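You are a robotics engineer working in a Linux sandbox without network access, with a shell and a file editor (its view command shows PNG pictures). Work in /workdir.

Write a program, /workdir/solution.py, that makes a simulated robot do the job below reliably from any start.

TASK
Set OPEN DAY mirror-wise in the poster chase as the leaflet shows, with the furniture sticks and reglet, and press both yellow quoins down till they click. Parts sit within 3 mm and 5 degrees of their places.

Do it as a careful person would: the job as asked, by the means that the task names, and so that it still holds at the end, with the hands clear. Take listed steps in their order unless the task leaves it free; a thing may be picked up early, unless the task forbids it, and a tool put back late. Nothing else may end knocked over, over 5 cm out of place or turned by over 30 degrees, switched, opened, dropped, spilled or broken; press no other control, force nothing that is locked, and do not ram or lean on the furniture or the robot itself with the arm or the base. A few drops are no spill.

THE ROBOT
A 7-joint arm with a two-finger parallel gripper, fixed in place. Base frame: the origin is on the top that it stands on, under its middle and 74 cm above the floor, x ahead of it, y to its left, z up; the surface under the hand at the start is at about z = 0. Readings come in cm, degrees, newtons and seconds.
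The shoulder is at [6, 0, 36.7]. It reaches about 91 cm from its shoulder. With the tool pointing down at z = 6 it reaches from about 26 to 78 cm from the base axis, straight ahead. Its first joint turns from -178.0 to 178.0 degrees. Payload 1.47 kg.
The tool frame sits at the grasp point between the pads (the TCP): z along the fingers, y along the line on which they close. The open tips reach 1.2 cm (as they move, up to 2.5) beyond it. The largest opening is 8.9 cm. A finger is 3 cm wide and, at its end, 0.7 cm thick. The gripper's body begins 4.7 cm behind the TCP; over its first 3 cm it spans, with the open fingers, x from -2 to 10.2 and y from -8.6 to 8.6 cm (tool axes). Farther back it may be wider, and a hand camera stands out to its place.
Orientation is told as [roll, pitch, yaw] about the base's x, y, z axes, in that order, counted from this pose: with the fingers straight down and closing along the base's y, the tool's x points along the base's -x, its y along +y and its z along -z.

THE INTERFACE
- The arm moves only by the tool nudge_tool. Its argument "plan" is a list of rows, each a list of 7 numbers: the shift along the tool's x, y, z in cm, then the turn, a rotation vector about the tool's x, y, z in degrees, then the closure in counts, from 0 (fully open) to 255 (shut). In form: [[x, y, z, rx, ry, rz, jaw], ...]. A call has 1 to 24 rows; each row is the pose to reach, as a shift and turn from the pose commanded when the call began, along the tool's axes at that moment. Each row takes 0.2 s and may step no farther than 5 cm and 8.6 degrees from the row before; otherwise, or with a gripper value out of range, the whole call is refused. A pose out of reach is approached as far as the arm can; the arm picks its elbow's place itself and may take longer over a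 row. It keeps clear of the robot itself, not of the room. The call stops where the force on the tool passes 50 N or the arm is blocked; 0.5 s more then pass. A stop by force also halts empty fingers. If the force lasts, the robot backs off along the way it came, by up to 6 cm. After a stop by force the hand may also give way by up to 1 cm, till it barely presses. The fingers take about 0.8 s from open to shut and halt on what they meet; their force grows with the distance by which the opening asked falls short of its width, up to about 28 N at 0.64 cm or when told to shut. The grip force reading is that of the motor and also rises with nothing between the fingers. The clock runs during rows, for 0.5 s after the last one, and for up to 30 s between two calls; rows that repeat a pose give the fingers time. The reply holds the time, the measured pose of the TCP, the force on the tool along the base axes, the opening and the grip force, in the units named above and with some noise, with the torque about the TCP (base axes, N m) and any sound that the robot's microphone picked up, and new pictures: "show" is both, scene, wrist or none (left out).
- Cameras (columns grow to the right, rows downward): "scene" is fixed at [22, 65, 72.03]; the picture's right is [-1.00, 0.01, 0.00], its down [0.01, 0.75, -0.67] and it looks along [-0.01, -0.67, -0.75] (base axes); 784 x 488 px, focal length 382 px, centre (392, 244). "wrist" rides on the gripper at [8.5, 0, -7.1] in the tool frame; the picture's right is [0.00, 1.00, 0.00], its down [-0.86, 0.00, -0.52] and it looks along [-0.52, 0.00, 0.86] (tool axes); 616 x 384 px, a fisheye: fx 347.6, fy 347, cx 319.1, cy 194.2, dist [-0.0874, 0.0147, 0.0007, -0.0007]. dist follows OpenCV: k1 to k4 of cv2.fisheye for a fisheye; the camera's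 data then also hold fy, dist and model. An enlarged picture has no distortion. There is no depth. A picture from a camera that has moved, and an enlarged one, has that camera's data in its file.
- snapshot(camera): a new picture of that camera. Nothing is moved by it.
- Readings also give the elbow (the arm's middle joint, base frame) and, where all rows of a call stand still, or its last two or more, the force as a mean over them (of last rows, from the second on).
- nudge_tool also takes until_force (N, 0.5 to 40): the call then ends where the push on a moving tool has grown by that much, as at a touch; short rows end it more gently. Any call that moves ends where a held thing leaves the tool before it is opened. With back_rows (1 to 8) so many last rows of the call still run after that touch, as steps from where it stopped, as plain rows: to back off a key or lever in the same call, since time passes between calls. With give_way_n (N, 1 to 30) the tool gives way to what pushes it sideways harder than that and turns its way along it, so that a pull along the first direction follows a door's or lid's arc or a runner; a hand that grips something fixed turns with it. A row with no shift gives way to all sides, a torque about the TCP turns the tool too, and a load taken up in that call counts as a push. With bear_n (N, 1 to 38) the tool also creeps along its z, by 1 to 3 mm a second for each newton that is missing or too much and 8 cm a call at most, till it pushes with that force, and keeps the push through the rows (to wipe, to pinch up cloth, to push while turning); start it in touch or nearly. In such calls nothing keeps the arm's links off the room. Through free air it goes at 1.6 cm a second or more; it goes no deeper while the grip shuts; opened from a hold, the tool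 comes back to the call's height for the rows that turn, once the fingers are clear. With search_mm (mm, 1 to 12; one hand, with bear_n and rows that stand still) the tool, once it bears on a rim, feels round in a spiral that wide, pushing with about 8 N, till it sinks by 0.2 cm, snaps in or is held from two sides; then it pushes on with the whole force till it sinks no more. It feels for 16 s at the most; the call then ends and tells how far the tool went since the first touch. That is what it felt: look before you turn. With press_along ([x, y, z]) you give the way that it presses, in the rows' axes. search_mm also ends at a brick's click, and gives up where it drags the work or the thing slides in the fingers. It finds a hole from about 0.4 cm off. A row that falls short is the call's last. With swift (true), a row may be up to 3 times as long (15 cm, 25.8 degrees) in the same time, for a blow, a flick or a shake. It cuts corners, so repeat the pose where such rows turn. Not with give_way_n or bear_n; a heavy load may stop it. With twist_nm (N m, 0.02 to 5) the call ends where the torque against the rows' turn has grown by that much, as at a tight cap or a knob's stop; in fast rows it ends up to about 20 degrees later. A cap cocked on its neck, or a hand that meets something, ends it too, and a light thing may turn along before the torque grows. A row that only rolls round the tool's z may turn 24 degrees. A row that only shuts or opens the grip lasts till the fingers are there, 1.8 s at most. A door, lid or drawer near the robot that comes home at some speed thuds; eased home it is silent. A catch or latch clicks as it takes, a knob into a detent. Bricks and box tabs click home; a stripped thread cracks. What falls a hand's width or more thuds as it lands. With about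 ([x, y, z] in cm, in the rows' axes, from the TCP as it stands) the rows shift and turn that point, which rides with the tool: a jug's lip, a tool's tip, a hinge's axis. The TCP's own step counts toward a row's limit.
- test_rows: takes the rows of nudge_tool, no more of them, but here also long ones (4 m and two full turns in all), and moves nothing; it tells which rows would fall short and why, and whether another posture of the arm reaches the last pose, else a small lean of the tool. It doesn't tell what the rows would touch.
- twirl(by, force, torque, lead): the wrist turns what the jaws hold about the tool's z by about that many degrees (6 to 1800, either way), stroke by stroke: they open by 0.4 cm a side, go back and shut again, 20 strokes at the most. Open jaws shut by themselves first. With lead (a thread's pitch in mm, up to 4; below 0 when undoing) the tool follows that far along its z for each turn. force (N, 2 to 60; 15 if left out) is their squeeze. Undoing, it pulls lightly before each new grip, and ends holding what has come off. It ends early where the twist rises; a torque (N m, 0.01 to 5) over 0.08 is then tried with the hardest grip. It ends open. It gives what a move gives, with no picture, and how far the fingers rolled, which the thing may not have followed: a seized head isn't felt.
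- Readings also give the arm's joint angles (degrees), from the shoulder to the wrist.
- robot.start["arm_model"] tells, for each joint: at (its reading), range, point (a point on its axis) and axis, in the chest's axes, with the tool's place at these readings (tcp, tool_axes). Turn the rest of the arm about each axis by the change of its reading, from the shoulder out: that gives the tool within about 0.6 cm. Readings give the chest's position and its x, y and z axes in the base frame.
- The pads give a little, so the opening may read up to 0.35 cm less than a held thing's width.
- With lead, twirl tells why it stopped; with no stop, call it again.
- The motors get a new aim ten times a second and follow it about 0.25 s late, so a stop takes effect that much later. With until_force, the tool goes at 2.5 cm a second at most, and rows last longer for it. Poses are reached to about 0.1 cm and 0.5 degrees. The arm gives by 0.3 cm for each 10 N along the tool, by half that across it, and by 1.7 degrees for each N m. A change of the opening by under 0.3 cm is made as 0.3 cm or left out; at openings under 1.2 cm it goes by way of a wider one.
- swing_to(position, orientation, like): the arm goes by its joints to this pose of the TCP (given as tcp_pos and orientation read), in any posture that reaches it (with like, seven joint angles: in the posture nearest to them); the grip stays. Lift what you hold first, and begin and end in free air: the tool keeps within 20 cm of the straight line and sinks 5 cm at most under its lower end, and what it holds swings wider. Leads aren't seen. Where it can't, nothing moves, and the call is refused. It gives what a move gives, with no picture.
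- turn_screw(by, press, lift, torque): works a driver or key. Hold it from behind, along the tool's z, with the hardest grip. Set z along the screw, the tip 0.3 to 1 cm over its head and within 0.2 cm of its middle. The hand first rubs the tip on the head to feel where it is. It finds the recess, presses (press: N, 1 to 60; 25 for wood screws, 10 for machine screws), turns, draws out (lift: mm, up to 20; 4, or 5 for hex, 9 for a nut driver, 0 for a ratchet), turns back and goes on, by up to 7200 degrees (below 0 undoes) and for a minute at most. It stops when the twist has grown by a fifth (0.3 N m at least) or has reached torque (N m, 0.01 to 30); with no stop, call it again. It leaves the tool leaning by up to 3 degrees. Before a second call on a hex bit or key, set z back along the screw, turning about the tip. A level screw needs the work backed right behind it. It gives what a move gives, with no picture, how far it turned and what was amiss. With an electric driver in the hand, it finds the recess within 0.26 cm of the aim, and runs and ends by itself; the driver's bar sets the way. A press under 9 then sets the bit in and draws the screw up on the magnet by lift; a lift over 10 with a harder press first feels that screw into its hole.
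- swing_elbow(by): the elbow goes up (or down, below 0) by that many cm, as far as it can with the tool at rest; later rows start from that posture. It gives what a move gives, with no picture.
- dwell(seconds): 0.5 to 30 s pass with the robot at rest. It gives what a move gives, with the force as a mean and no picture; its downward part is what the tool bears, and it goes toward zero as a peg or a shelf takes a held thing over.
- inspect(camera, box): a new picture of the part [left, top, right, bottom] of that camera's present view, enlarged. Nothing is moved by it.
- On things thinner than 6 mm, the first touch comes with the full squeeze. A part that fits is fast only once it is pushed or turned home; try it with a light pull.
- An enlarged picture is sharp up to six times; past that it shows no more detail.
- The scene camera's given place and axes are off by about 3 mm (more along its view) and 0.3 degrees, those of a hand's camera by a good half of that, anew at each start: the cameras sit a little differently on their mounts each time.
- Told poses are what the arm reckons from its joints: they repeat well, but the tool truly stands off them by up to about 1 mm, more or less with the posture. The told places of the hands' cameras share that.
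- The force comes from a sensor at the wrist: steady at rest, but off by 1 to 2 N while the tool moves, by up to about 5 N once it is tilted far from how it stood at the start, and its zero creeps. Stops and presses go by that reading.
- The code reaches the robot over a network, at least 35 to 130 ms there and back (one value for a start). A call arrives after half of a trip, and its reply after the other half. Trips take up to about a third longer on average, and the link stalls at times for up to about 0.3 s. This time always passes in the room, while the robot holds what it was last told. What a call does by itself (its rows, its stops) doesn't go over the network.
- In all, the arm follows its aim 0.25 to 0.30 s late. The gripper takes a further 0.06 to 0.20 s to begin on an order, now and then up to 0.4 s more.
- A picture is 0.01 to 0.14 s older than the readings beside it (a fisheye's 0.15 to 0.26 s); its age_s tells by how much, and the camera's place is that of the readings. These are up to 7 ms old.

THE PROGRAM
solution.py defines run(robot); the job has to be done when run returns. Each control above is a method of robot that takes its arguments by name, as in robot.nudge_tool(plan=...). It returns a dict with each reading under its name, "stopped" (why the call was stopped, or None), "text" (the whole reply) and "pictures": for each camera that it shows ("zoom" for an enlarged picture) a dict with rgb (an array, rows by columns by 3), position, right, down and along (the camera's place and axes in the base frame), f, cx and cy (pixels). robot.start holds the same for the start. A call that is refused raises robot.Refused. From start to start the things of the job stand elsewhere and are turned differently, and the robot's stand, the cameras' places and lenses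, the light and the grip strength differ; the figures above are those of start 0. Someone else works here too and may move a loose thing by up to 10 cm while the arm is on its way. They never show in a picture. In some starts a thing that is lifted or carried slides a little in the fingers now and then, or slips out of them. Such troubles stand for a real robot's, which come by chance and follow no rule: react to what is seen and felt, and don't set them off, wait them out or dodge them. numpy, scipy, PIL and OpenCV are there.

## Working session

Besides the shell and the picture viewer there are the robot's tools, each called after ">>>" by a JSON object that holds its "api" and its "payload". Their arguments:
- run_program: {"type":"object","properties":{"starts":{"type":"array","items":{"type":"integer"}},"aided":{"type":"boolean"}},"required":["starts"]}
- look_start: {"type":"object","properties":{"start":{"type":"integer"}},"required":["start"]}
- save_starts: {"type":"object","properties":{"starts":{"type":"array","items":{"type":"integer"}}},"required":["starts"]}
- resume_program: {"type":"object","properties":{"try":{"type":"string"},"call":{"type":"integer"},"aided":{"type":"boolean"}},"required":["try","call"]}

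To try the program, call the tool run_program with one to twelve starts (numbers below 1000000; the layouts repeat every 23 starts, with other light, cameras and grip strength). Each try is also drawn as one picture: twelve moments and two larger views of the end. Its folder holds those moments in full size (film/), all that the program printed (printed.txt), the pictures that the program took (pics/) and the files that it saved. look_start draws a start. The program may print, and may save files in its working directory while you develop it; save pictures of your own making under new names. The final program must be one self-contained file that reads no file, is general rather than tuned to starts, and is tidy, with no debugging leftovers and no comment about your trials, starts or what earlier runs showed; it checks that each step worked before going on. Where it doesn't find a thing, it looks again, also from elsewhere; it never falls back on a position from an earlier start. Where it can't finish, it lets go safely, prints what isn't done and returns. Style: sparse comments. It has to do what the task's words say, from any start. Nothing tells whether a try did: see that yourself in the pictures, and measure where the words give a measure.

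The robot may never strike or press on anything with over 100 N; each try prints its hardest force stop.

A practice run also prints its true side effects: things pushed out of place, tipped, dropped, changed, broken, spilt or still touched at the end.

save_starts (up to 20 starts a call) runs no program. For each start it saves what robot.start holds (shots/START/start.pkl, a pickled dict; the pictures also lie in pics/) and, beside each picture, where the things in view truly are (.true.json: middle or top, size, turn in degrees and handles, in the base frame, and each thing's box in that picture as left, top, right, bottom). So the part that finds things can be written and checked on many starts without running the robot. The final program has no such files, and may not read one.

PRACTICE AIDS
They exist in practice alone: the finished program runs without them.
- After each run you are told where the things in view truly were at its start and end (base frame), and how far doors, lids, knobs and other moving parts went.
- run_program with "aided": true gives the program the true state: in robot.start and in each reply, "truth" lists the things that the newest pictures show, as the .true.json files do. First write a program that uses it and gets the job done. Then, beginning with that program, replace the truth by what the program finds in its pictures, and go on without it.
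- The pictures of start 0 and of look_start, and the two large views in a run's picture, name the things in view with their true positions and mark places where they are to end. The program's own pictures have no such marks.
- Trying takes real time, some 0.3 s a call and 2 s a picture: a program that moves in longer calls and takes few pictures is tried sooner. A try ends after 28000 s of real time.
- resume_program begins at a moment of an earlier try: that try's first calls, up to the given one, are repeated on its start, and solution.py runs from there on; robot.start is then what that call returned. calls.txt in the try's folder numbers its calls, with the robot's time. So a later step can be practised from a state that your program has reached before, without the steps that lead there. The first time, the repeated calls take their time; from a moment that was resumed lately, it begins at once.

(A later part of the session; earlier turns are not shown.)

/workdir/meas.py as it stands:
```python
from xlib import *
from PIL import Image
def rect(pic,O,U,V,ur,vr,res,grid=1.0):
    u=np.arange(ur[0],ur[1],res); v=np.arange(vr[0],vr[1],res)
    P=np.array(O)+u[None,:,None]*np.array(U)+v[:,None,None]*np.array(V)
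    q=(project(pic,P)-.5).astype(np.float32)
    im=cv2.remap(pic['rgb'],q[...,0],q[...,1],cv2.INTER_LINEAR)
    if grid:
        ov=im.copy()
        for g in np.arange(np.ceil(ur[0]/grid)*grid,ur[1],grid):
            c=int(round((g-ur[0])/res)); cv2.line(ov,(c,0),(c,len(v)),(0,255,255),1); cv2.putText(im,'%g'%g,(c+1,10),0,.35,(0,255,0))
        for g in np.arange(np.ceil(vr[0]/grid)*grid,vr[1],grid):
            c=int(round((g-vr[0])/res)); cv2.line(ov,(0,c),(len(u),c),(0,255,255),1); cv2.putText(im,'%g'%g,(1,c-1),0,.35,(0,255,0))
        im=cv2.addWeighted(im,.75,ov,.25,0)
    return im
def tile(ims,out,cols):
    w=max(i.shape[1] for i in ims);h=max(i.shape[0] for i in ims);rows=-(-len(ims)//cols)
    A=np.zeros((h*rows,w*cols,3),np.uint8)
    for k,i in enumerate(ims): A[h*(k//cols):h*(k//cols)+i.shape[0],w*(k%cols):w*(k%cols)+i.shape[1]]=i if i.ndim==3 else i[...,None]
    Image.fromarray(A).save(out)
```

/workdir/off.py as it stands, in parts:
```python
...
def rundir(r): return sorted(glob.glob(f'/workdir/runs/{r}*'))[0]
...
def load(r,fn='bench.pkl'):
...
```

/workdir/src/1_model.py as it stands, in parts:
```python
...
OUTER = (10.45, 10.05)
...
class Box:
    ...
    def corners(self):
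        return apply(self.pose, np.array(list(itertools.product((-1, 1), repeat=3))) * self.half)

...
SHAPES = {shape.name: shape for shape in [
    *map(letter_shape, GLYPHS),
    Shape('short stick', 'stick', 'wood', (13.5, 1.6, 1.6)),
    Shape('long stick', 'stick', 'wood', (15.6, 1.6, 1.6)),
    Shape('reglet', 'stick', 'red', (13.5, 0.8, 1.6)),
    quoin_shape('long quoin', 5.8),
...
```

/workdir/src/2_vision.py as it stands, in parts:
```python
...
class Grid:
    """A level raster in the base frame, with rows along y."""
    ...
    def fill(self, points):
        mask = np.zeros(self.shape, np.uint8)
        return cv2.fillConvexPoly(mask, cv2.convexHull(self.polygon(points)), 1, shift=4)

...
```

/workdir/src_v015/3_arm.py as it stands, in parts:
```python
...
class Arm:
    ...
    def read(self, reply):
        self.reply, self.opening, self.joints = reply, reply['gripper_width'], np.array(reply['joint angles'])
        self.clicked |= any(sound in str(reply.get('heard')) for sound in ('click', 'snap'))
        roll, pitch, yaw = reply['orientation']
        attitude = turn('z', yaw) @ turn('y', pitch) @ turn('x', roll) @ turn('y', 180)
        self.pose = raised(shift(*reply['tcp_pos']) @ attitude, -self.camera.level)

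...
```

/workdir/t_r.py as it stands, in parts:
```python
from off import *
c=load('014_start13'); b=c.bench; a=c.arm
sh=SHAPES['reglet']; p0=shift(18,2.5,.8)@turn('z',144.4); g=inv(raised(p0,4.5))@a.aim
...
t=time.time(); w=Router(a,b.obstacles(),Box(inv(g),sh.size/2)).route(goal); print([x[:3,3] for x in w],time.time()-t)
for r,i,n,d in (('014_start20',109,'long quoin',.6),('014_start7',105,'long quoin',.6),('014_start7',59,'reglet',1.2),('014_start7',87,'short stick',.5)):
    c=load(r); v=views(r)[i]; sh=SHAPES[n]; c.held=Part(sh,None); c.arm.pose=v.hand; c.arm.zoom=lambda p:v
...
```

```bash
cd /workdir && cat src/2_vision.py
```

```text
class Camera:
    """What has been learnt about the hand camera's seat and colour cast, and the table's true level."""

    def __init__(self):
        self.mount, self.level = np.eye(4), 0.0
        self.gains = np.ones(3, np.float32)


class View:
    def __init__(self, picture, camera, hand, opening):
        self.picture, self.camera, self.hand, self.opening = picture, camera, hand, opening
        self.told = raised(shift(*picture['position']), -camera.level)
        self.told[:3, :3] = np.array([picture['right'], picture['down'], picture['along']]).T
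        self.height, self.width = picture['rgb'].shape[:2]
        self.cache = {}

    @property
    def eye(self):
        return (self.told @ self.camera.mount)[:3, 3]

    def project(self, points, mount=None):
        pic = self.picture
        pose = self.told @ (self.camera.mount if mount is None else mount)
        d = (np.asarray(points, float) - pose[:3, 3]) @ pose[:3, :3]
        if pic.get('model') == 'fisheye':
            r = np.hypot(d[..., 0], d[..., 1]) + 1e-12
            angle = np.minimum(np.arctan2(r, d[..., 2]), 1.5)
            scale = angle * np.polyval([*pic['dist'][::-1], 1], angle ** 2) / r
        else:
            scale = 1 / np.maximum(d[..., 2], 0.5)
        return d[..., :2] * scale[..., None] * (pic['f'], pic.get('fy', pic['f'])) + (pic['cx'], pic['cy'])

    def channel(self, name):
        key = name, self.camera.gains.tobytes()
        if key not in self.cache:
            self.cache[key] = self.clear_of_fingers() if name == 'clear' else colour_channel(self.rgb(), name)
        return self.cache[key]

    def rgb(self):
        key = self.camera.gains.tobytes()
        if key not in self.cache:
            self.cache[key] = cv2.GaussianBlur(self.picture['rgb'].astype(np.float32), (0, 0), 0.7) * self.camera.gains
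        return self.cache[key]

    def clear_of_fingers(self):
        mask = np.zeros((self.height, self.width), np.float32)
        mask[3:-3, 3:-3] = 1
        for box in finger_boxes(self.opening, self.hand):
            pixels = self.project(box.grown(0.08).skin(2.0))
            cv2.fillConvexPoly(mask, cv2.convexHull(np.clip(pixels, -2e4, 2e4).astype(np.int32)), 0)
        if self.picture.get('model') == 'fisheye':
            y, x = np.mgrid[:self.height, :self.width]
            mask[np.hypot(x - self.picture['cx'], y - self.picture['cy']) > 0.94 * self.picture['f']] = 0
        return mask

    def sees(self, points, screens=()):
        seen = sample(self.channel('clear'), self.project(points)) > 0.99
        for box in screens:
            seen[seen] = ~box.hides(self.eye, points[seen])
        return seen


def sample(image, pixels):
    grid = np.clip(pixels - 0.5, -9, 3e4).astype(np.float32)
    flat = grid.ndim == 2
    if grid.size == 0:
        return np.zeros(grid.shape[:-1], np.float32)
    values = cv2.remap(image, grid[None] if flat else grid, None, cv2.INTER_LINEAR)
    return values[0] if flat else values


def colour_channel(rgb, name):
    if name in ('dark', 'light'):
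        return (0.5 if name == 'light' else -0.5) * np.log(rgb.mean(-1) + 60)
    i, j = {'wood': (0, 2), 'red': (0, 1), 'yellow': (1, 2)}[name]
    return (rgb[..., i] - rgb[..., j]) / (rgb[..., i] + rgb[..., j] + 40)


def colour_masks(rgb, step):
    """Tells the parts' colours apart in a raster of this step; glyphs are far less vivid than the wood beside them."""
    vivid = rgb[..., 0] - rgb[..., 2]
    side = int(1.6 / step)
    warm = (colour_channel(rgb, 'wood') > 0.15) & (vivid > 0.38 * cv2.dilate(vivid, np.ones((side, side))))
    red = warm & (colour_channel(rgb, 'red') > 0.19) & (colour_channel(rgb, 'red') > 1.5 * colour_channel(rgb, 'yellow'))
    yellow = warm & (colour_channel(rgb, 'yellow') > 0.3) & (colour_channel(rgb, 'yellow') > 2.2 * colour_channel(rgb, 'red'))
    return {'wood': warm & ~red & ~yellow, 'red': red, 'yellow': yellow, 'any': warm}


def disc(radius):
    return cv2.getStructuringElement(cv2.MORPH_ELLIPSE, (2 * int(round(radius)) + 1,) * 2)


class Grid:
    """A level raster in the base frame, with rows along y."""

    def __init__(self, low, high, z, step):
        self.low, self.z, self.step = np.array(low[:2], float), z, step
        x, y = np.meshgrid(np.arange(low[0], high[0], step), np.arange(low[1], high[1], step))
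        self.points = np.stack([x, y, np.full_like(x, z)], -1)
        self.shape = x.shape

    @classmethod
    def around(cls, middle, radius, z, step):
        radius = np.ceil(radius / step) * step
        return cls(np.array(middle[:2]) - radius, np.array(middle[:2]) + radius + step / 2, z, step)

    def cells(self, points):
        return (np.asarray(points)[..., :2] - self.low) / self.step

    def polygon(self, points):
        return np.round(self.cells(points) * 16).astype(np.int32)

    def fill(self, points):
        mask = np.zeros(self.shape, np.uint8)
        return cv2.fillConvexPoly(mask, cv2.convexHull(self.polygon(points)), 1, shift=4)

    def picture(self, view):
        rgb = view.rgb()
        pixels_a_cell = view.picture['f'] * self.step / norm(view.eye - self.points.mean((0, 1)))
        if pixels_a_cell > 3:
            rgb = cv2.GaussianBlur(rgb, (0, 0), 0.25 * pixels_a_cell)
        return sample(rgb, view.project(self.points))

    def mosaic(self, views, screens=()):
        """The median colour of each cell over the views that see it, and how many do."""
        seen = np.array([view.sees(self.points, screens) for view in views])
        stack = np.sort(np.where(seen[..., None], [self.picture(view) for view in views], np.float32(999)), 0)
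        count = seen.sum(0)
        middle = [np.take_along_axis(stack, np.maximum(i, 0)[None, ..., None], 0)[0]
                  for i in ((count - 1) // 2, count // 2)]
        return np.where(count[..., None] > 0, (middle[0] + middle[1]) / 2, 0).astype(np.float32), count


def outline(shape, eye):
    """The edges that show from eye, as (channel, points, directions, outward normals)."""
    points, directions, one, other = shape.edges
    sight = unit(eye - points)
    rim = ((sight * one).sum(1) > 0) != ((sight * other).sum(1) > 0)
    groups = [(shape.colour, points[rim], directions[rim], unit(one + other)[rim])]
    if shape.glyph and eye[2] > shape.size[2]:
        points, directions = shape.strokes
        into_glyph = np.cross([0, 0, 1], directions)
        facing = ((eye - points) * into_glyph).sum(1) < 0
        points = points - np.outer(facing, [0, 0, RELIEF])
        behind = eye + (points - eye) * ((eye[2] - shape.top) / (eye[2] - points[:, 2]))[:, None]
        keep = (abs(behind - 0.15 * into_glyph)[:, :2] < shape.size[:2] / 2 - 0.05).all(1)
        name, rim_points, rim_directions, normals = groups[0]
        over = eye + (rim_points - eye) * ((eye[2] - shape.size[2] / 2) / (eye[2] - rim_points[:, 2]))[:, None]
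        loop = shape.glyph[0][:, :2].astype(np.float32)
        bare = np.array([cv2.pointPolygonTest(loop, (float(x), float(y)), True) < -0.12 for x, y, _ in over])
        groups = [(name, rim_points[bare], rim_directions[bare], normals[bare]),
                  ('light', points[keep], directions[keep], into_glyph[keep])]
    return groups


def rectangle_edges(x0, x1, y0, y1, z, inset=0.0):
    corners = np.array([(x0, y0, z), (x1, y0, z), (x1, y1, z), (x0, y1, z)])
    rows = [(p, unit(b - a), np.cross(unit(b - a), [0, 0, 1]))
            for a, b in zip(corners, np.roll(corners, -1, 0))
            for p in along(a + inset * unit(b - a), b - inset * unit(b - a), 24)]
    return np.array(rows).transpose(1, 0, 2)


CHASE_MARKS = np.concatenate([rectangle_edges(*mark, RIM + 0.02) for mark in RED_MARKS], 1)
CHASE_OUTSIDE = rectangle_edges(-OUTER[0], OUTER[0], -OUTER[1], OUTER[1], RIM - 0.05, 0.8)
CHASE_FLOOR = rectangle_edges(-INNER[0], INNER[0], -INNER[1], INNER[1], FLOOR, 0.6)


def chase_outline(eye):
    points, _, normals = CHASE_OUTSIDE
    far = ((eye - points) * normals).sum(1) < 0
    points, directions, normals = CHASE_FLOOR
    shown = ((eye - points) * normals).sum(1) < 0
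    return [('red', *CHASE_MARKS), ('dark', *CHASE_OUTSIDE[:, far]),
            ('dark', points[shown], directions[shown], -normals[shown])]


def find_edges(view, edges_from, pose, reach, screens):
    """For each model edge point in sight: the nearby pixel where its channel falls off outward."""
    found = []
    for name, points, directions, normals in edges_from(apply(inv(pose), view.eye)):
        seen = view.sees(apply(pose, points), screens)
        points, directions, normals = points[seen], directions[seen], normals[seen]
        if not len(points):
            continue
        world = apply(pose, points)
        pixels = view.project(world)
        tangent = unit(view.project(apply(pose, points + 0.01 * directions)) - pixels)
        outward = tangent[:, ::-1] * (1, -1)
        outward *= np.sign(((view.project(apply(pose, points + 0.01 * normals)) - pixels) * outward).sum(1))[:, None]
        size = norm(world - view.eye, axis=1) / view.picture['f']
        stride = max(0.5, 0.012 / size.mean())
        span = int(max(reach / size.mean(), 2.5) / stride) + 1
        steps = np.arange(-span - 4, span + 5) * stride
        lines = pixels[:, None] + outward[:, None] * steps[:, None]
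        profile = np.mean([sample(view.channel(name), lines + tangent[:, None] * k * stride)
                           for k in (-6, -3, 0, 3, 6)], 0)
        fall = cv2.filter2D(profile, -1, np.float32([[1, 2, 3, 2, 0, -2, -3, -2, -1]]) / 8)
        fall *= cv2.erode(sample(view.channel('clear'), lines), np.ones((1, 9))) > 0.99
        fall, steps = fall[:, 4:-4], steps[4:-4]
        best = (fall * (1 - 0.3 * (steps / steps[-1]) ** 2))[:, 1:-1].argmax(1) + 1
        before, peak, after = (fall[np.arange(len(best)), best + k] for k in (-1, 0, 1))
        good = (peak > 0.035) & (peak >= before) & (peak >= after)
        offset = steps[best] + stride * np.clip(0.5 * (before - after) / (before - 2 * peak + after - 1e-9), -1, 1)
        found.append((points, pixels + outward * offset[:, None], outward * size[:, None], good))
    return [np.concatenate(column) for column in zip(*found)]


def solve(misses, start, spread, noise):
    """Robust least squares, with each unknown expected within its spread of zero."""
    x = start.copy()
    for _ in range(4):
        r = misses(x)
        slope = np.stack([(misses(x + 1e-3 * spread * e) - r) / 1e-3 for e in np.eye(len(x))], 1)
        weighted = slope.T / (1 + (r / noise) ** 2) / max(noise, 0.06) ** 2
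        x -= spread * np.linalg.solve(weighted @ slope + np.eye(len(x)), weighted @ r + x / spread)
    return x


LYING = (1.0, 1.0, 0.01, 0.02, 0.02, 10.0)
LOOSE = (1.0, 1.0, 0.5, 10.0, 10.0, 10.0)


def fit(views, edges_from, pose, spread=LYING, reaches=(0.4, 0.2, 0.1), screens=(), axes=np.eye(4)):
    """Moves a model onto its edges; returns the pose and the share of its edges that agree."""
    frame = axes.copy()
    frame[:3, 3] = pose[:3, 3]
    rest = inv(frame) @ pose
    x, share = np.zeros(6), 0.0
    for reach in reaches:
        matches = [(view, find_edges(view, edges_from, frame @ twist(x) @ rest, reach, screens)) for view in views]
        matches = [(view, match) for view, match in matches if match]
        if sum(match[3].sum() for _, match in matches) < 8:
            return pose, 0.0

        def misses(six):
            moved = frame @ twist(six) @ rest
            return np.concatenate([((view.project(apply(moved, points)) - pixels) * outward).sum(1)[good]
                                   for view, (points, pixels, outward, good) in matches])

        x = solve(misses, x, np.array(spread), reach / 4)
        share = (abs(misses(x)) < 0.06).sum() / sum(len(match[3]) for _, match in matches)
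    return frame @ twist(x) @ rest, share


def fit_part(views, shape, pose, **options):
    return fit(views, lambda eye: outline(shape, eye), pose, **options)


def calibrate(camera, views, chase):
    """Finds the camera's true seat and the chase's pose from views of the chase from several sides."""
    x, share = np.zeros(12), 0.0
    spread = np.array([1, 1, 0.01, 0.01, 0.01, 5, 0.1, 0.1, 0.15, 0.06, 0.06, 0.06])
    for reach in (0.7, 0.35, 0.15, 0.08):
        pose = chase @ twist(x[:6])
        matches = [(view, find_edges(view, chase_outline, pose, reach, chase_walls(pose))) for view in views]
        matches = [(view, match) for view, match in matches if match]
        if not matches:
            break

        def misses(values):
            moved, mount = chase @ twist(values[:6]), twist(values[6:])
            return np.concatenate([((view.project(apply(moved, points), mount) - pixels) * outward).sum(1)[good]
                                   for view, (points, pixels, outward, good) in matches])

        x = solve(misses, x, spread, reach / 3)
        camera.mount = twist(x[6:])
        share = (abs(misses(x)) < 0.06).sum() / sum(len(match[3]) for _, match in matches)
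    return chase @ twist(x[:6]), share


def stencil(shape, pose, eye, grid):
    """The part cast from eye onto the grid: 1 where its colour shows, -1 on its glyph, less round it."""
    def cast(points):
        ray = apply(pose, points) - eye
        return eye + ray * ((grid.z - eye[2]) / ray[:, 2:])

    body = grid.fill(cast(shape.corners))
    image = 1.6 * body.astype(np.float32) - 0.6 * cv2.dilate(body, disc(0.45 / grid.step)).astype(np.float32)
    if shape.glyph and apply(inv(pose), eye)[2] > shape.size[2]:
        for drop in (0, RELIEF):
            cv2.fillPoly(image, [grid.polygon(cast(loop - (0, 0, drop))) for loop in shape.glyph], -1, shift=4)
    return image


def evidence(view, grid, screens, known=()):
    """For each colour: 1 where it shows, -1 where it does not, 0 where the view is blocked or a known part has it."""
    seen, expected = view.sees(grid.points, screens), np.zeros(grid.shape, np.uint8)
    for part in known:
        expected |= stencil(part.shape, part.pose, view.eye, grid) > 0
    news = cv2.dilate(expected, disc(1)) == 0
    return {name: np.where(seen, np.where(mask, news, -1), 0).astype(np.float32)
            for name, mask in colour_masks(grid.picture(view), grid.step).items()}


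def likeness(view, shape, pose, screens=(), shown=0.6):
    """How well the colours agree with the part; less if less than that share of it shows."""
    corners = Box(pose, shape.size / 2).corners()
    grid = Grid(corners.min(0) - 1.6, corners.max(0) + 1.6, pose[2, 3], 0.09 if shape.kind == 'stick' else 0.06)
    model = stencil(shape, pose, view.eye, grid)
    seen = (model != 0) & (cv2.morphologyEx(model, cv2.MORPH_GRADIENT, disc(1)) == 0)
    seen[seen] = view.sees(grid.points[seen], screens)
    colour = colour_masks(grid.picture(view), grid.step)[shape.colour]
    return (model * (2.0 * colour - 1))[seen].sum() / max(abs(model[seen]).sum(), shown * abs(model).sum())


def judge(view, shape, pose, screens, shown=0.6, **options):
    pose, share = fit_part([view], shape, pose, screens=screens, **options)
    # A short part's outline fits well inside its long twin's, so the long one gets the benefit of the doubt.
    benefit = 0.05 * shape.name.startswith('long')
    return 0.7 * likeness(view, shape, pose, screens, shown) + 0.3 * share + benefit, shape, pose


def recognise(view, spot, radius, guesses, screens=(), ground=0.0):
    """Tries (shape, rest) guesses within radius of spot; returns (score, shape, pose), the best first."""
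    rough = match_stencils(view, spot, radius, guesses, screens, ground)
    return sorted((judge(view, shape, pose, screens) for _, shape, pose in rough[:6]), key=lambda t: -t[0])


def match_stencils(view, spot, radius, guesses, screens, ground, known=()):
    step, z = 0.15, ground + 1.2
    fields, rough = {}, []
    for shape, rest in guesses:
        span = np.ceil(shape.radius + 1.5)
        if span not in fields:
            grid = Grid.around(spot, radius + span, z, step)
            fields[span] = Grid.around(spot, span, z, step), grid, evidence(view, grid, screens, known)
        window, grid, field = fields[span]
        if (field[shape.colour] > 0).sum() * step ** 2 < 2:
            continue
        half_turn = any(np.allclose(turn('z', 180) @ rest, rest @ alike) for alike in shape.alike)
        tries = []
        for yaw in np.arange(0, 180 if half_turn else 360, 3 if shape.kind == 'stick' else 7.5):
            pose = shape.resting(turn('z', yaw) @ rest, spot[0], spot[1], ground)
            model = stencil(shape, pose, view.eye, window)
            _, score, _, cell = cv2.minMaxLoc(cv2.matchTemplate(field[shape.colour], model, cv2.TM_CCORR))
            tries.append((score / abs(model).sum(), yaw, shift(*grid.low + step * np.array(cell) - window.low) @ pose))
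        best = max(tries, key=lambda t: t[0])
        rough.append((best[0], shape, best[2]))
        if not half_turn:
            other = max((t for t in tries if abs(wrap(t[1] - best[1])) > 120), key=lambda t: t[0])
            rough.append((other[0], shape, other[2]))
    return sorted(rough, key=lambda t: -t[0])


def patches(grid, mask):
    """The middles of those patches in the mask that are about as large as a part."""
    mask = cv2.morphologyEx(mask.astype(np.uint8), cv2.MORPH_CLOSE, disc(0.6 / grid.step))
    _, _, stats, centres = cv2.connectedComponentsWithStats(cv2.morphologyEx(mask, cv2.MORPH_OPEN, disc(0.17 / grid.step)))
    areas = stats[:, cv2.CC_STAT_AREA] * grid.step ** 2
    return [at_height(grid.low + centre * grid.step, grid.z)
            for centre, area in zip(centres[1:], areas[1:]) if 3 < area < 250]


def chase_guesses(views, grid, screens):
    """Likely poses of the chase: a dark frame with two red marks."""
    rgb, count = grid.mosaic(views, screens)
    grey = (count > 0) & (abs(colour_channel(rgb, 'wood')) < 0.12)
    if not grey.any():
        return []
    dark = colour_channel(rgb, 'dark')
    usual = np.median(dark[grey])
    dark = np.clip(np.where(grey, dark - usual, 0), -0.15, 0.3).astype(np.float32)
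    red = np.clip(colour_channel(rgb, 'red') - 1.5 * abs(colour_channel(rgb, 'yellow')) - 0.05, 0, 0.15)
    window = Grid.around((0, 0), 17, RIM, grid.step)
    tries = []
    for yaw in range(0, 360, 3):
        x, y, _ = np.moveaxis(apply(turn('z', -yaw), window.points), -1, 0)
        out = np.maximum(abs(x) - OUTER[0], abs(y) - OUTER[1])
        frame, beside = (out < 0) & (out > -2.2), ((out > 0.8) & (out < 2)) | ((out < -3) & (out > -4))
        marks = sum((x > a) & (x < b) & (y > c) & (y < d) for a, b, c, d in RED_MARKS)
        score = sum(cv2.matchTemplate(image, model.astype(np.float32), cv2.TM_CCORR) for image, model in
                    ((dark, frame / frame.sum() - beside / beside.sum()), (red, marks / marks.sum())))
        _, best, _, cell = cv2.minMaxLoc(score)
        tries.append((best, shift(*grid.low + grid.step * np.array(cell) - window.low) @ turn('z', yaw)))
    return [pose for _, pose in sorted(tries, key=lambda t: -t[0])[:3]]


def balance_colours(camera, views):
    """Sets the gains so that the table top is neutral; returns its brightness."""
    grid = Grid((15, -60), (80, 60), 0.0, 1.0)
    brightness = 120.0
    for tolerance in (0.13, 0.06, 0.04):
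        rgb, _ = grid.mosaic(views, ROBOT_STAND)
        light = rgb.mean(-1)
        table = (abs(colour_channel(rgb, 'wood')) < tolerance) & (light > 55) & (light < 185)
        if table.any():
            colour = np.median(rgb[table] / light[table, None], 0)
            camera.gains = (camera.gains / colour).astype(np.float32)
            brightness = np.median(light[table])
    return brightness


def paper_rays(view):
    """Sight lines through the view, and for each 1 if it meets a large white sheet, else -1."""
    y, x = np.mgrid[-0.65:0.65:0.005, -1.3:1.3:0.005]
    rays = np.stack([x, y, np.ones_like(x)], -1) @ view.told[:3, :3].T
    rgb, clear = sample(view.rgb(), view.project(view.eye + rays)), view.sees(view.eye + rays)
    light, tint = rgb.mean(-1), colour_channel(rgb, 'wood')
    table = np.median(np.r_[light[clear & (abs(tint) < 0.03) & (light > 45)], 120])
    white = clear & (light > 1.25 * table) & (abs(tint - 0.07) < 0.07)
    loops, _ = cv2.findContours(cv2.morphologyEx(white.astype(np.uint8), cv2.MORPH_CLOSE, disc(1)),
                                cv2.RETR_EXTERNAL, cv2.CHAIN_APPROX_SIMPLE)
    paper = np.full(light.shape, -1, np.float32)
    for loop in loops:
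        if cv2.contourArea(loop) > 2500:
            cv2.fillConvexPoly(paper, cv2.convexHull(loop), 1)
    rays, paper = (field[::6, ::6][clear[::6, ::6]] for field in (rays, paper))
    return np.tile(view.eye, (len(rays), 1)), unit(rays), paper


def find_leaflet(views):
    """The pose of the leaning board whose outline best covers the white in all views, or None."""
    eyes, rays, votes = (np.concatenate(column).astype(np.float32) for column in zip(*map(paper_rays, views)))

    def trials(yaw, depths):
        axes = (turn('z', yaw) @ turn('x', -LEAFLET_LEAN))[:3, :3].astype(np.float32)
        (ex, ey, ez), (rx, ry, rz) = (eyes @ axes).T, (rays @ axes).T
        ahead = ry > 0.1
        ex, ey, ez, rx, ry, rz, weights = (column[ahead] for column in (ex, ey, ez, rx, ry, rz, votes))
        for depth in depths:
            _, plane, foot = apply(turn('x', LEAFLET_LEAN), [0, depth, 0])
            way = (plane - ey) / ry
            across, up = ex + way * rx, ez + way * rz - foot
            hit = (way > 0) & (up > 0) & (up < LEAFLET_HEIGHT) & (abs(across) < 120)
            strips = np.bincount((2 * across[hit] + 240).astype(int), weights[hit], 480)
            sums = np.convolve(strips, np.ones(int(2 * LEAFLET_WIDTH)), 'same')
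            yield sums.max(), yaw, depth, sums.argmax() / 2 - 120

    best = max(t for yaw in range(0, 360, 8) for t in trials(yaw, range(-60, 91, 4)))
    for step in (1.0, 0.3):
        steps = step * np.arange(-5, 6)
        best = max(t for yaw in best[1] + 1.5 * steps for t in trials(yaw, best[2] + steps))
    score, yaw, depth, across = best
    return turn('z', yaw) @ shift(across, depth) if score > 150 else None


class TableMap:
    """Where the table is, where it is bare, and where something part-coloured lies on it."""

    def __init__(self, views, brightness, screens):
        self.grid = grid = Grid((-30, -100), (110, 100), 1.0, 0.4)
        rgb, count = grid.mosaic(views, screens)
        light = rgb.mean(-1) / brightness
        grey = (abs(colour_channel(rgb, 'wood')) < 0.045) & (light > 0.5) & (light < 1.45)
        grey = cv2.morphologyEx(grey.astype(np.uint8), cv2.MORPH_OPEN, disc(2))
        _, labels, stats, _ = cv2.connectedComponentsWithStats(cv2.dilate(grey, disc(4)))
        if len(stats) < 2:
            raise Trouble('the table is not in sight')
        self.bare = (labels == 1 + stats[1:, cv2.CC_STAT_AREA].argmax()) & (grey > 0)
        frames = [turn('z', yaw) for yaw in np.arange(0, 90, 0.5)]
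        bounds = [np.percentile(apply(frame, grid.points[self.bare][::3])[:, :2], (0.7, 99.3), axis=0) for frame in frames]
        best = np.argmin([np.prod(high - low) for low, high in bounds])
        squared = apply(frames[best], grid.points)[..., :2]
        self.inland = np.minimum(squared - bounds[best][0], bounds[best][1] - squared).min(-1).astype(np.float32)
        self.warm = (colour_channel(rgb, 'wood') > 0.14) & (self.inland > 1.0) & (light > 0.4)
        self.covered = ~self.bare & (self.inland > 1.0) & (count > 0)

    def margin(self, points):
        """How far points lie from the table's edge."""
        return sample(self.inland, self.grid.cells(points) + 0.5)

    def near(self, boxes, margin):
        mask = np.zeros(self.grid.shape, np.uint8)
        for box in boxes:
            mask |= self.grid.fill(box.corners())
        return cv2.dilate(mask, disc(margin / self.grid.step)) > 0

    def strangers(self, known):
        """Tall boxes round whatever else stands on the table, such as ink tins."""
        rest = cv2.morphologyEx((self.covered & ~self.near(known, 3.0)).astype(np.uint8), cv2.MORPH_OPEN, disc(6))
        count, labels = cv2.connectedComponents(rest)
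        boxes = []
        for blob in (labels == label for label in range(1, count)):
            if self.warm[blob].mean() < 0.45 and blob.sum() * self.grid.step ** 2 > 45:
                centre, size, angle = cv2.minAreaRect(self.grid.points[blob][:, :2].astype(np.float32))
                boxes.append(Box(shift(*centre, 5) @ turn('z', angle), np.r_[size, 10] / 2))
        return boxes
```

```bash
cd /workdir && ls runs/019_start43 runs/019_start43/film | head -60; cat off.py mont.py; cat ov.py
```

```text
runs/019_start43:
bench.pkl
calls.txt
film
film.png
log.txt
pics
printed.txt
solution.py
trouble60.pkl
trouble62.pkl
trouble64.pkl
trouble66.pkl
trouble70.pkl
trouble74.pkl
trouble78.pkl
views.pkl

runs/019_start43/film:
00_0s.png
01_12s.png
02_27s.png
03_35s.png
04_47s.png
05_70s.png
06_83s.png
07_95s.png
08_109s.png
09_115s.png
10_129s.png
11_142s.png
# offline helpers: load(run) -> Compositor with saved bench, views
import pickle,time,json,glob,sys
exec(''.join(open(f).read() for f in sorted(glob.glob('/workdir/src/[0-9]_*.py'))))
sys.path.insert(0,'/workdir')
from meas import tile
np.set_printoptions(suppress=True,precision=2,linewidth=170)
def rundir(r): return sorted(glob.glob(f'/workdir/runs/{r}*'))[0]
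def views(r):
    out=[]
    for d in pickle.load(open(rundir(r)+'/views.pkl','rb')):
        d['rgb']=cv2.imdecode(d['rgb'],1); cam=Camera(); cam.mount,cam.gains,cam.level=d['mount'],d['gains'],d.get('level',0)
        out.append(View(d,cam,d['hand'],d['opening']))
    return out
def load(r,fn='bench.pkl'):
    class R:
        start=pickle.load(open('/workdir/shots/0/start.pkl','rb')); Refused=KeyError
        def test_rows(plan): return {}
    c=Compositor(R); d=pickle.load(open(rundir(r)+'/'+fn,'rb'))
    t=TableMap.__new__(TableMap); t.grid=Grid((-30,-100),(110,100),1.0,0.4); t.inland=d['inland']
    b=c.bench=Bench(t,[Box(*x) for x in d['fixtures']],d['chase'])
    b.loose=[Part(SHAPES[n],p) for n,p in d['loose']]; b.placed={FORME[i]:Part(SHAPES[n],p) for i,(n,p) in zip(d.get('slots',range(13)),d['placed'])}; b.unknown=d['unknown']
    c.arm.aim=c.arm.pose=d['aim']; c.arm.joints=np.array(d['joints']); c.arm.links.__dict__=d['links']; c.arm.opening=d['opening']
    return c
def draw(v,sh,pose,im=None,col=(0,255,0)):
    im=v.picture['rgb'].copy() if im is None else im
    for _,pts,_,_ in (outline(sh,apply(inv(pose),v.eye)) if sh else chase_outline(apply(inv(pose),v.eye))):
        for q in v.project(apply(pose,pts)): cv2.circle(im,tuple(((q-.5)*16).astype(int)),16,col,-1,shift=4)
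    return im
if __name__=='__main__':
    V=views(sys.argv[1]); sc=float(sys.argv[2])
    tile([cv2.resize(V[int(i)].picture['rgb'],None,fx=sc,fy=sc,interpolation=cv2.INTER_AREA) for i in sys.argv[3:]],'/workdir/my/a.png',min(len(sys.argv)-3,int(3/sc)))
import sys
from PIL import Image
def mont(files,out,cols=3,scale=1.0):
    ims=[Image.open(f).convert('RGB') for f in files]
    w=int(max(i.width for i in ims)*scale);h=int(max(i.height for i in ims)*scale)
    rows=(len(ims)+cols-1)//cols
    im=Image.new('RGB',(w*cols,h*rows))
    for i,a in enumerate(ims):
        im.paste(a.resize((int(a.width*scale),int(a.height*scale)),Image.LANCZOS),(w*(i%cols),h*(i//cols)))
    im.save(out)
if __name__=='__main__':
    mont(sys.argv[4:],sys.argv[1],int(sys.argv[2]),float(sys.argv[3]))
import json,pickle,glob,os,numpy as np
for s in range(23):
    if not os.path.exists(f'shots/{s}/start.pkl'): continue
    st=pickle.load(open(f'shots/{s}/start.pkl','rb'))
    th={}
    for c in('scene','wrist'):
        for t in json.load(open(f'shots/{s}/pics/000_{c}.true.json'))['things']:
            th[(t['name'],tuple(t['centre']))]=t
    p=st['pictures']['scene']
    print('==',s,st['tcp_pos'],st['orientation'],st['joint angles'],'cam',p['position'],p['along'],p['f'],st['chest position'])
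    for k in sorted(th):
        t=th[k];print('   %-22s'%t['name'],t['centre'],'r=%.0f'%np.hypot(*t['centre'][:2]),t['size'],t['yaw'],t['tilt'],{a:b for a,b in t.items() if a not in('name','centre','size','yaw','tilt','box','foot_top_z')} or '')
```

View /workdir/runs/019_start43/film.png

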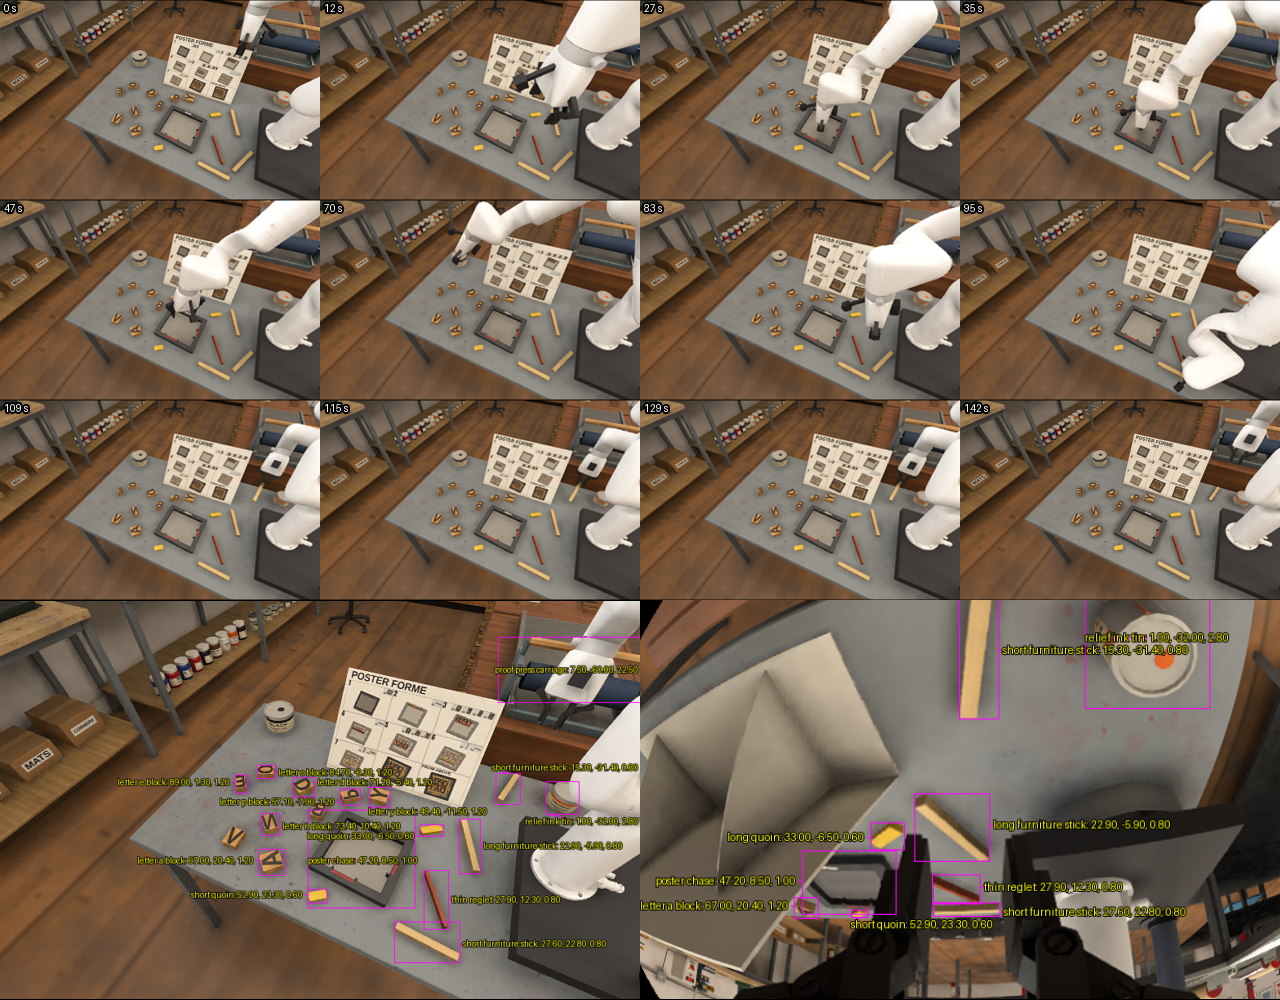

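```bash
cd /workdir && cat runs/019_start43/printed.txt | head -20; python3 ov.py | grep -i "==\|press\|tin\|leaflet\|carr" | cut -c1-120 | awk '/^==/{print $1,$2; next}{print}' | head -100
```

```text
the force on the tool passed its limit at 205 N (the readings are from after the stop); the commanded pose is now the measured one; looking again
the force on the tool passed its limit at 72 N (the readings are from after the stop); the commanded pose is now the measured one; looking again
the force on the tool passed its limit at 157 N (the readings are from after the stop); the commanded pose is now the measured one; looking again
the force on the tool passed its limit at 106 N (the readings are from after the stop); the commanded pose is now the measured one; looking again
the hand fell short; looking again
the hand fell short; looking again
not done: head stick, letter N, letter E, letter P, letter O, reglet, letter Y, letter A, letter D, foot stick, side stick, long quoin, short quoin
too many troubles
done 0/13, clock 142, real 210, calls 86
== 0
   leaflet                [50.0, -15.3, 13.3] r=52 [42.0, 19.3, 26.5] -174.0 0 
== 1
== 2
== 3
   leaflet                [35.3, -24.5, 13.3] r=43 [42.0, 19.3, 26.5] -177.0 0 
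== 4
== 5
== 6
   leaflet                [37.1, -21.1, 13.3] r=43 [42.0, 19.3, 26.5] -175.0 0 
== 7
   leaflet                [41.0, -23.4, 13.3] r=47 [42.0, 19.3, 26.5] 180.0 0 
== 8
   leaflet                [67.7, -7.8, 13.3] r=68 [42.0, 19.3, 26.5] -45.0 0 
== 9
   leaflet                [46.7, -18.2, 13.3] r=50 [42.0, 19.3, 26.5] 179.0 0 
== 10
   leaflet                [52.1, -18.2, 13.3] r=55 [42.0, 19.3, 26.5] -179.0 0 
== 11
== 12
   leaflet                [52.1, -17.5, 13.3] r=55 [42.0, 19.3, 26.5] -178.0 0 
== 13
   leaflet                [5.4, -59.8, 13.3] r=60 [42.0, 19.3, 26.5] 134.0 0 
   relief ink tin         [-29.0, -30.4, 2.8] r=42 [7.8, 7.8, 5.5] 120.0 0 
== 14
== 15
   leaflet                [62.6, -5.4, 13.3] r=63 [42.0, 19.3, 26.5] -45.0 0 
== 16
== 17
   leaflet                [59.3, 7.6, 13.3] r=60 [42.0, 19.3, 26.5] -138.0 0 
== 18
   leaflet                [41.7, -24.6, 13.3] r=48 [42.0, 19.3, 26.5] -177.0 0 
== 19
== 20
== 22
   leaflet                [57.1, -12.1, 13.3] r=58 [42.0, 19.3, 26.5] 179.0 0 
```

```bash
cd /workdir && python3 mont.py my/a.png 4 0.5 $(for s in 0 1 2 3 4 5 6 7 8 9 10 11; do echo shots/$s/pics/000_scene.png; done); python3 mont.py my/b.png 4 0.5 $(for s in 12 13 14 15 16 17 18 19 20 22; do echo shots/$s/pics/000_scene.png; done); python3 - <<'E'
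import json,glob
names={}
for f in glob.glob('/workdir/shots/*/pics/*.true.json'):
    d=json.load(open(f))
    for t in d['things']:
        if 'letter' not in t['name'] and 'stick' not in t['name'] and 'quoin' not in t['name'] and 'reglet' not in t['name'] and 'chase' not in t['name'] and 'leaflet' not in t['name']: print(f.split('/')[3],t)
print(d.keys())
E
```

```text
13 {'name': 'relief ink tin', 'centre': [-29.0, -30.4, 2.8], 'size': [7.8, 7.8, 5.5], 'yaw': 120.0, 'tilt': 0, 'foot_top_z': [0.0, 5.5], 'box': [380, -161, 501, -76]}
13 {'name': 'relief ink tin', 'centre': [-29.0, -30.4, 2.8], 'size': [7.8, 7.8, 5.5], 'yaw': 120.0, 'tilt': 0, 'foot_top_z': [0.0, 5.5], 'box': [432, 222, 455, 242]}
dict_keys(['time_s', 'things'])
```

View /workdir/my/a.png

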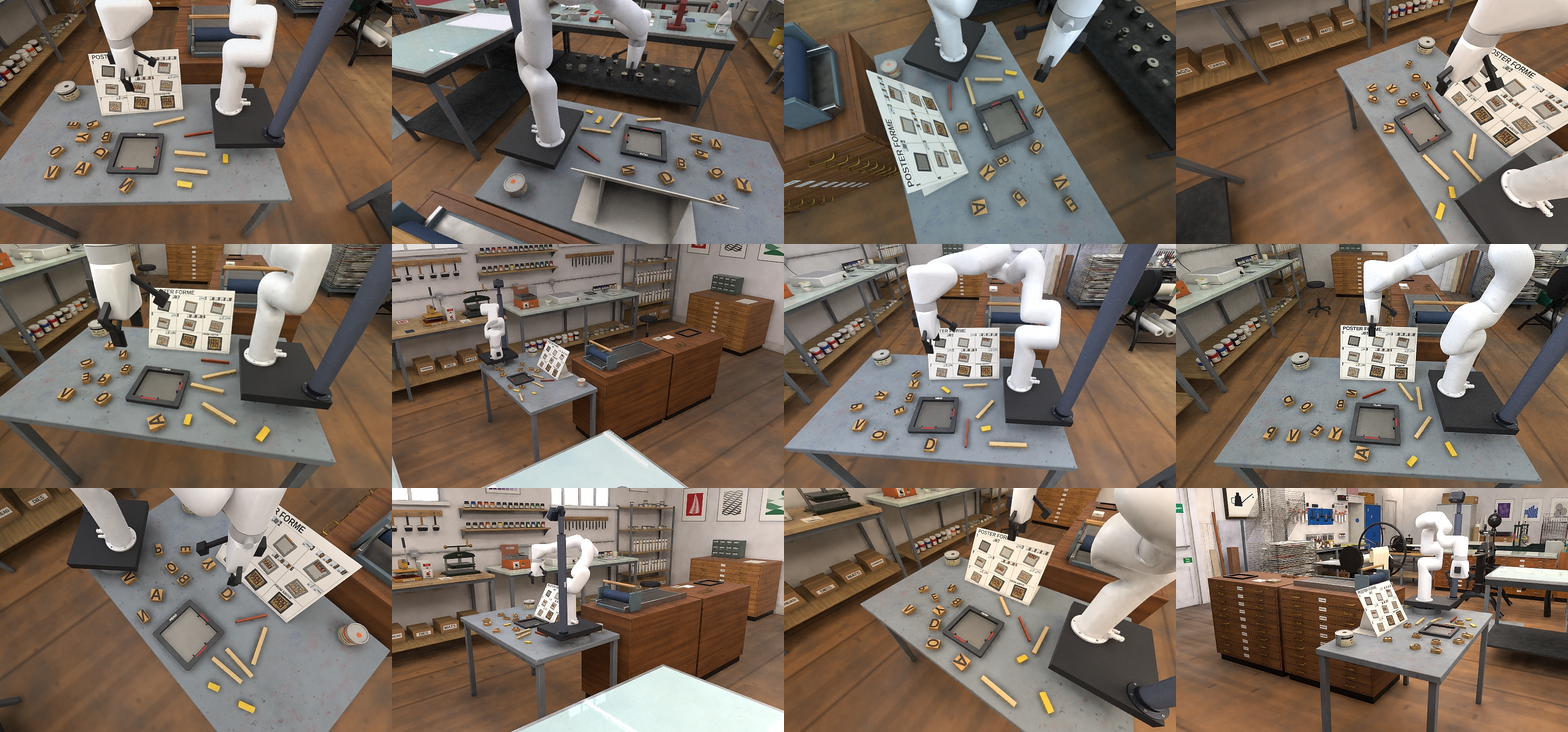

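View /workdir/my/b.png

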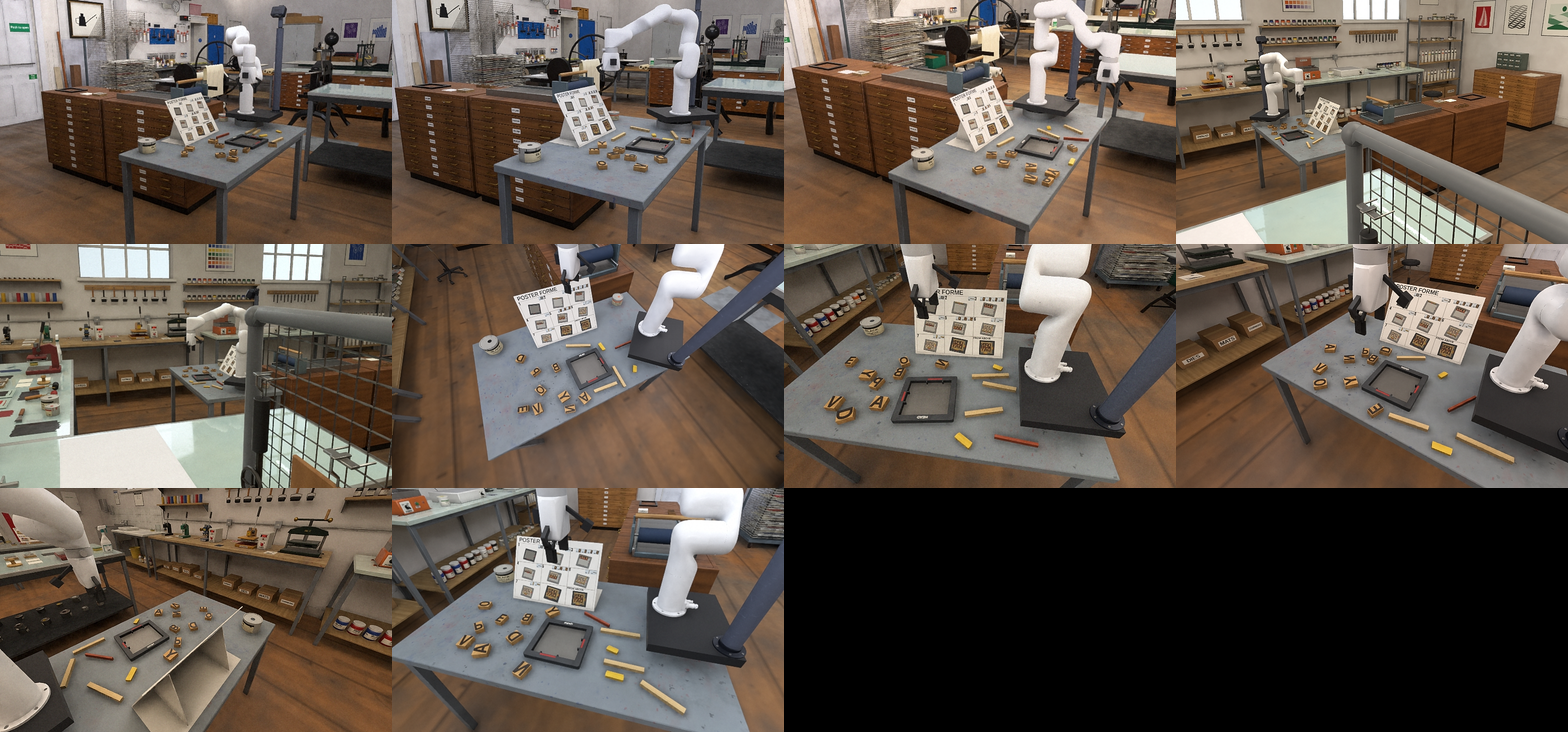

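```bash
cd /workdir && cat > t_a.py <<'E'
exec(open('/workdir/off.py').read().split("if __name__")[0])
ims=[]
for r in ['014_start13','014_start18','014_start7','015_start36','019_start24','019_start25','019_start26','019_start27','019_start28','019_start29','019_start31','019_start43']:
    fs=sorted(glob.glob(rundir(r)+'/state*.pkl')+glob.glob(rundir(r)+'/trouble*.pkl'),key=lambda f:int(''.join(c for c in f.split('/')[-1] if c.isdigit())))
    d=pickle.load(open(fs[0] if fs else rundir(r)+'/bench.pkl','rb'))
    g=Grid((-30,-100),(110,100),1.0,0.4)
    im=np.zeros(g.shape+(3,),np.uint8); im[d['inland']>0]=110
    for p,h in d['fixtures']: im[g.fill(Box(p,h).corners())>0,2]=255
    im[g.fill(Box(d['chase'],np.array([*OUTER,1])).corners())>0]=30
    for n,p in d['loose']: im[g.fill(Box(p,SHAPES[n].size/2).corners())>0]=(255,200,0)
    im=np.ascontiguousarray(im[::-1]); cv2.putText(im,r,(5,15),0,.5,(255,255,255)); ims.append(cv2.resize(im,None,fx=.7,fy=.7))
tile(ims,'/workdir/my/a.png',6)
E
python3 t_a.py; grep -n "TROUBLE" runs/019_start26/log.txt | cut -c1-200
```

```text
286:   252/ 291 #160        !! TROUBLE the held thing left the tool; the commanded pose is now the measured one
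372:   322/ 359 #206        !! TROUBLE stopped in row 4: the held thing left the tool; the commanded pose is now the measured one
737:   617/ 642 #417        !! TROUBLE stopped in row 4: the held thing left the tool; the commanded pose is now the measured one
933:   770/ 811 #504        !! TROUBLE stopped in row 4: the held thing left the tool; the commanded pose is now the measured one
1014:   849/ 906 #547        !! TROUBLE the fingers did not get hold of the short quoin
1045:   883/ 945 #561        !! TROUBLE the hand fell short
1061:   888/ 949 #565          !! TROUBLE there is no way to take the short quoin
1074:   892/ 954 #568          !! TROUBLE there is no way to take the short quoin
1093:   898/ 960 #573          !! TROUBLE there is no way to take the short quoin
1112:   903/ 967 #578          !! TROUBLE there is no way to take the short quoin
1131:   909/ 973 #583          !! TROUBLE there is no way to take the short quoin
```

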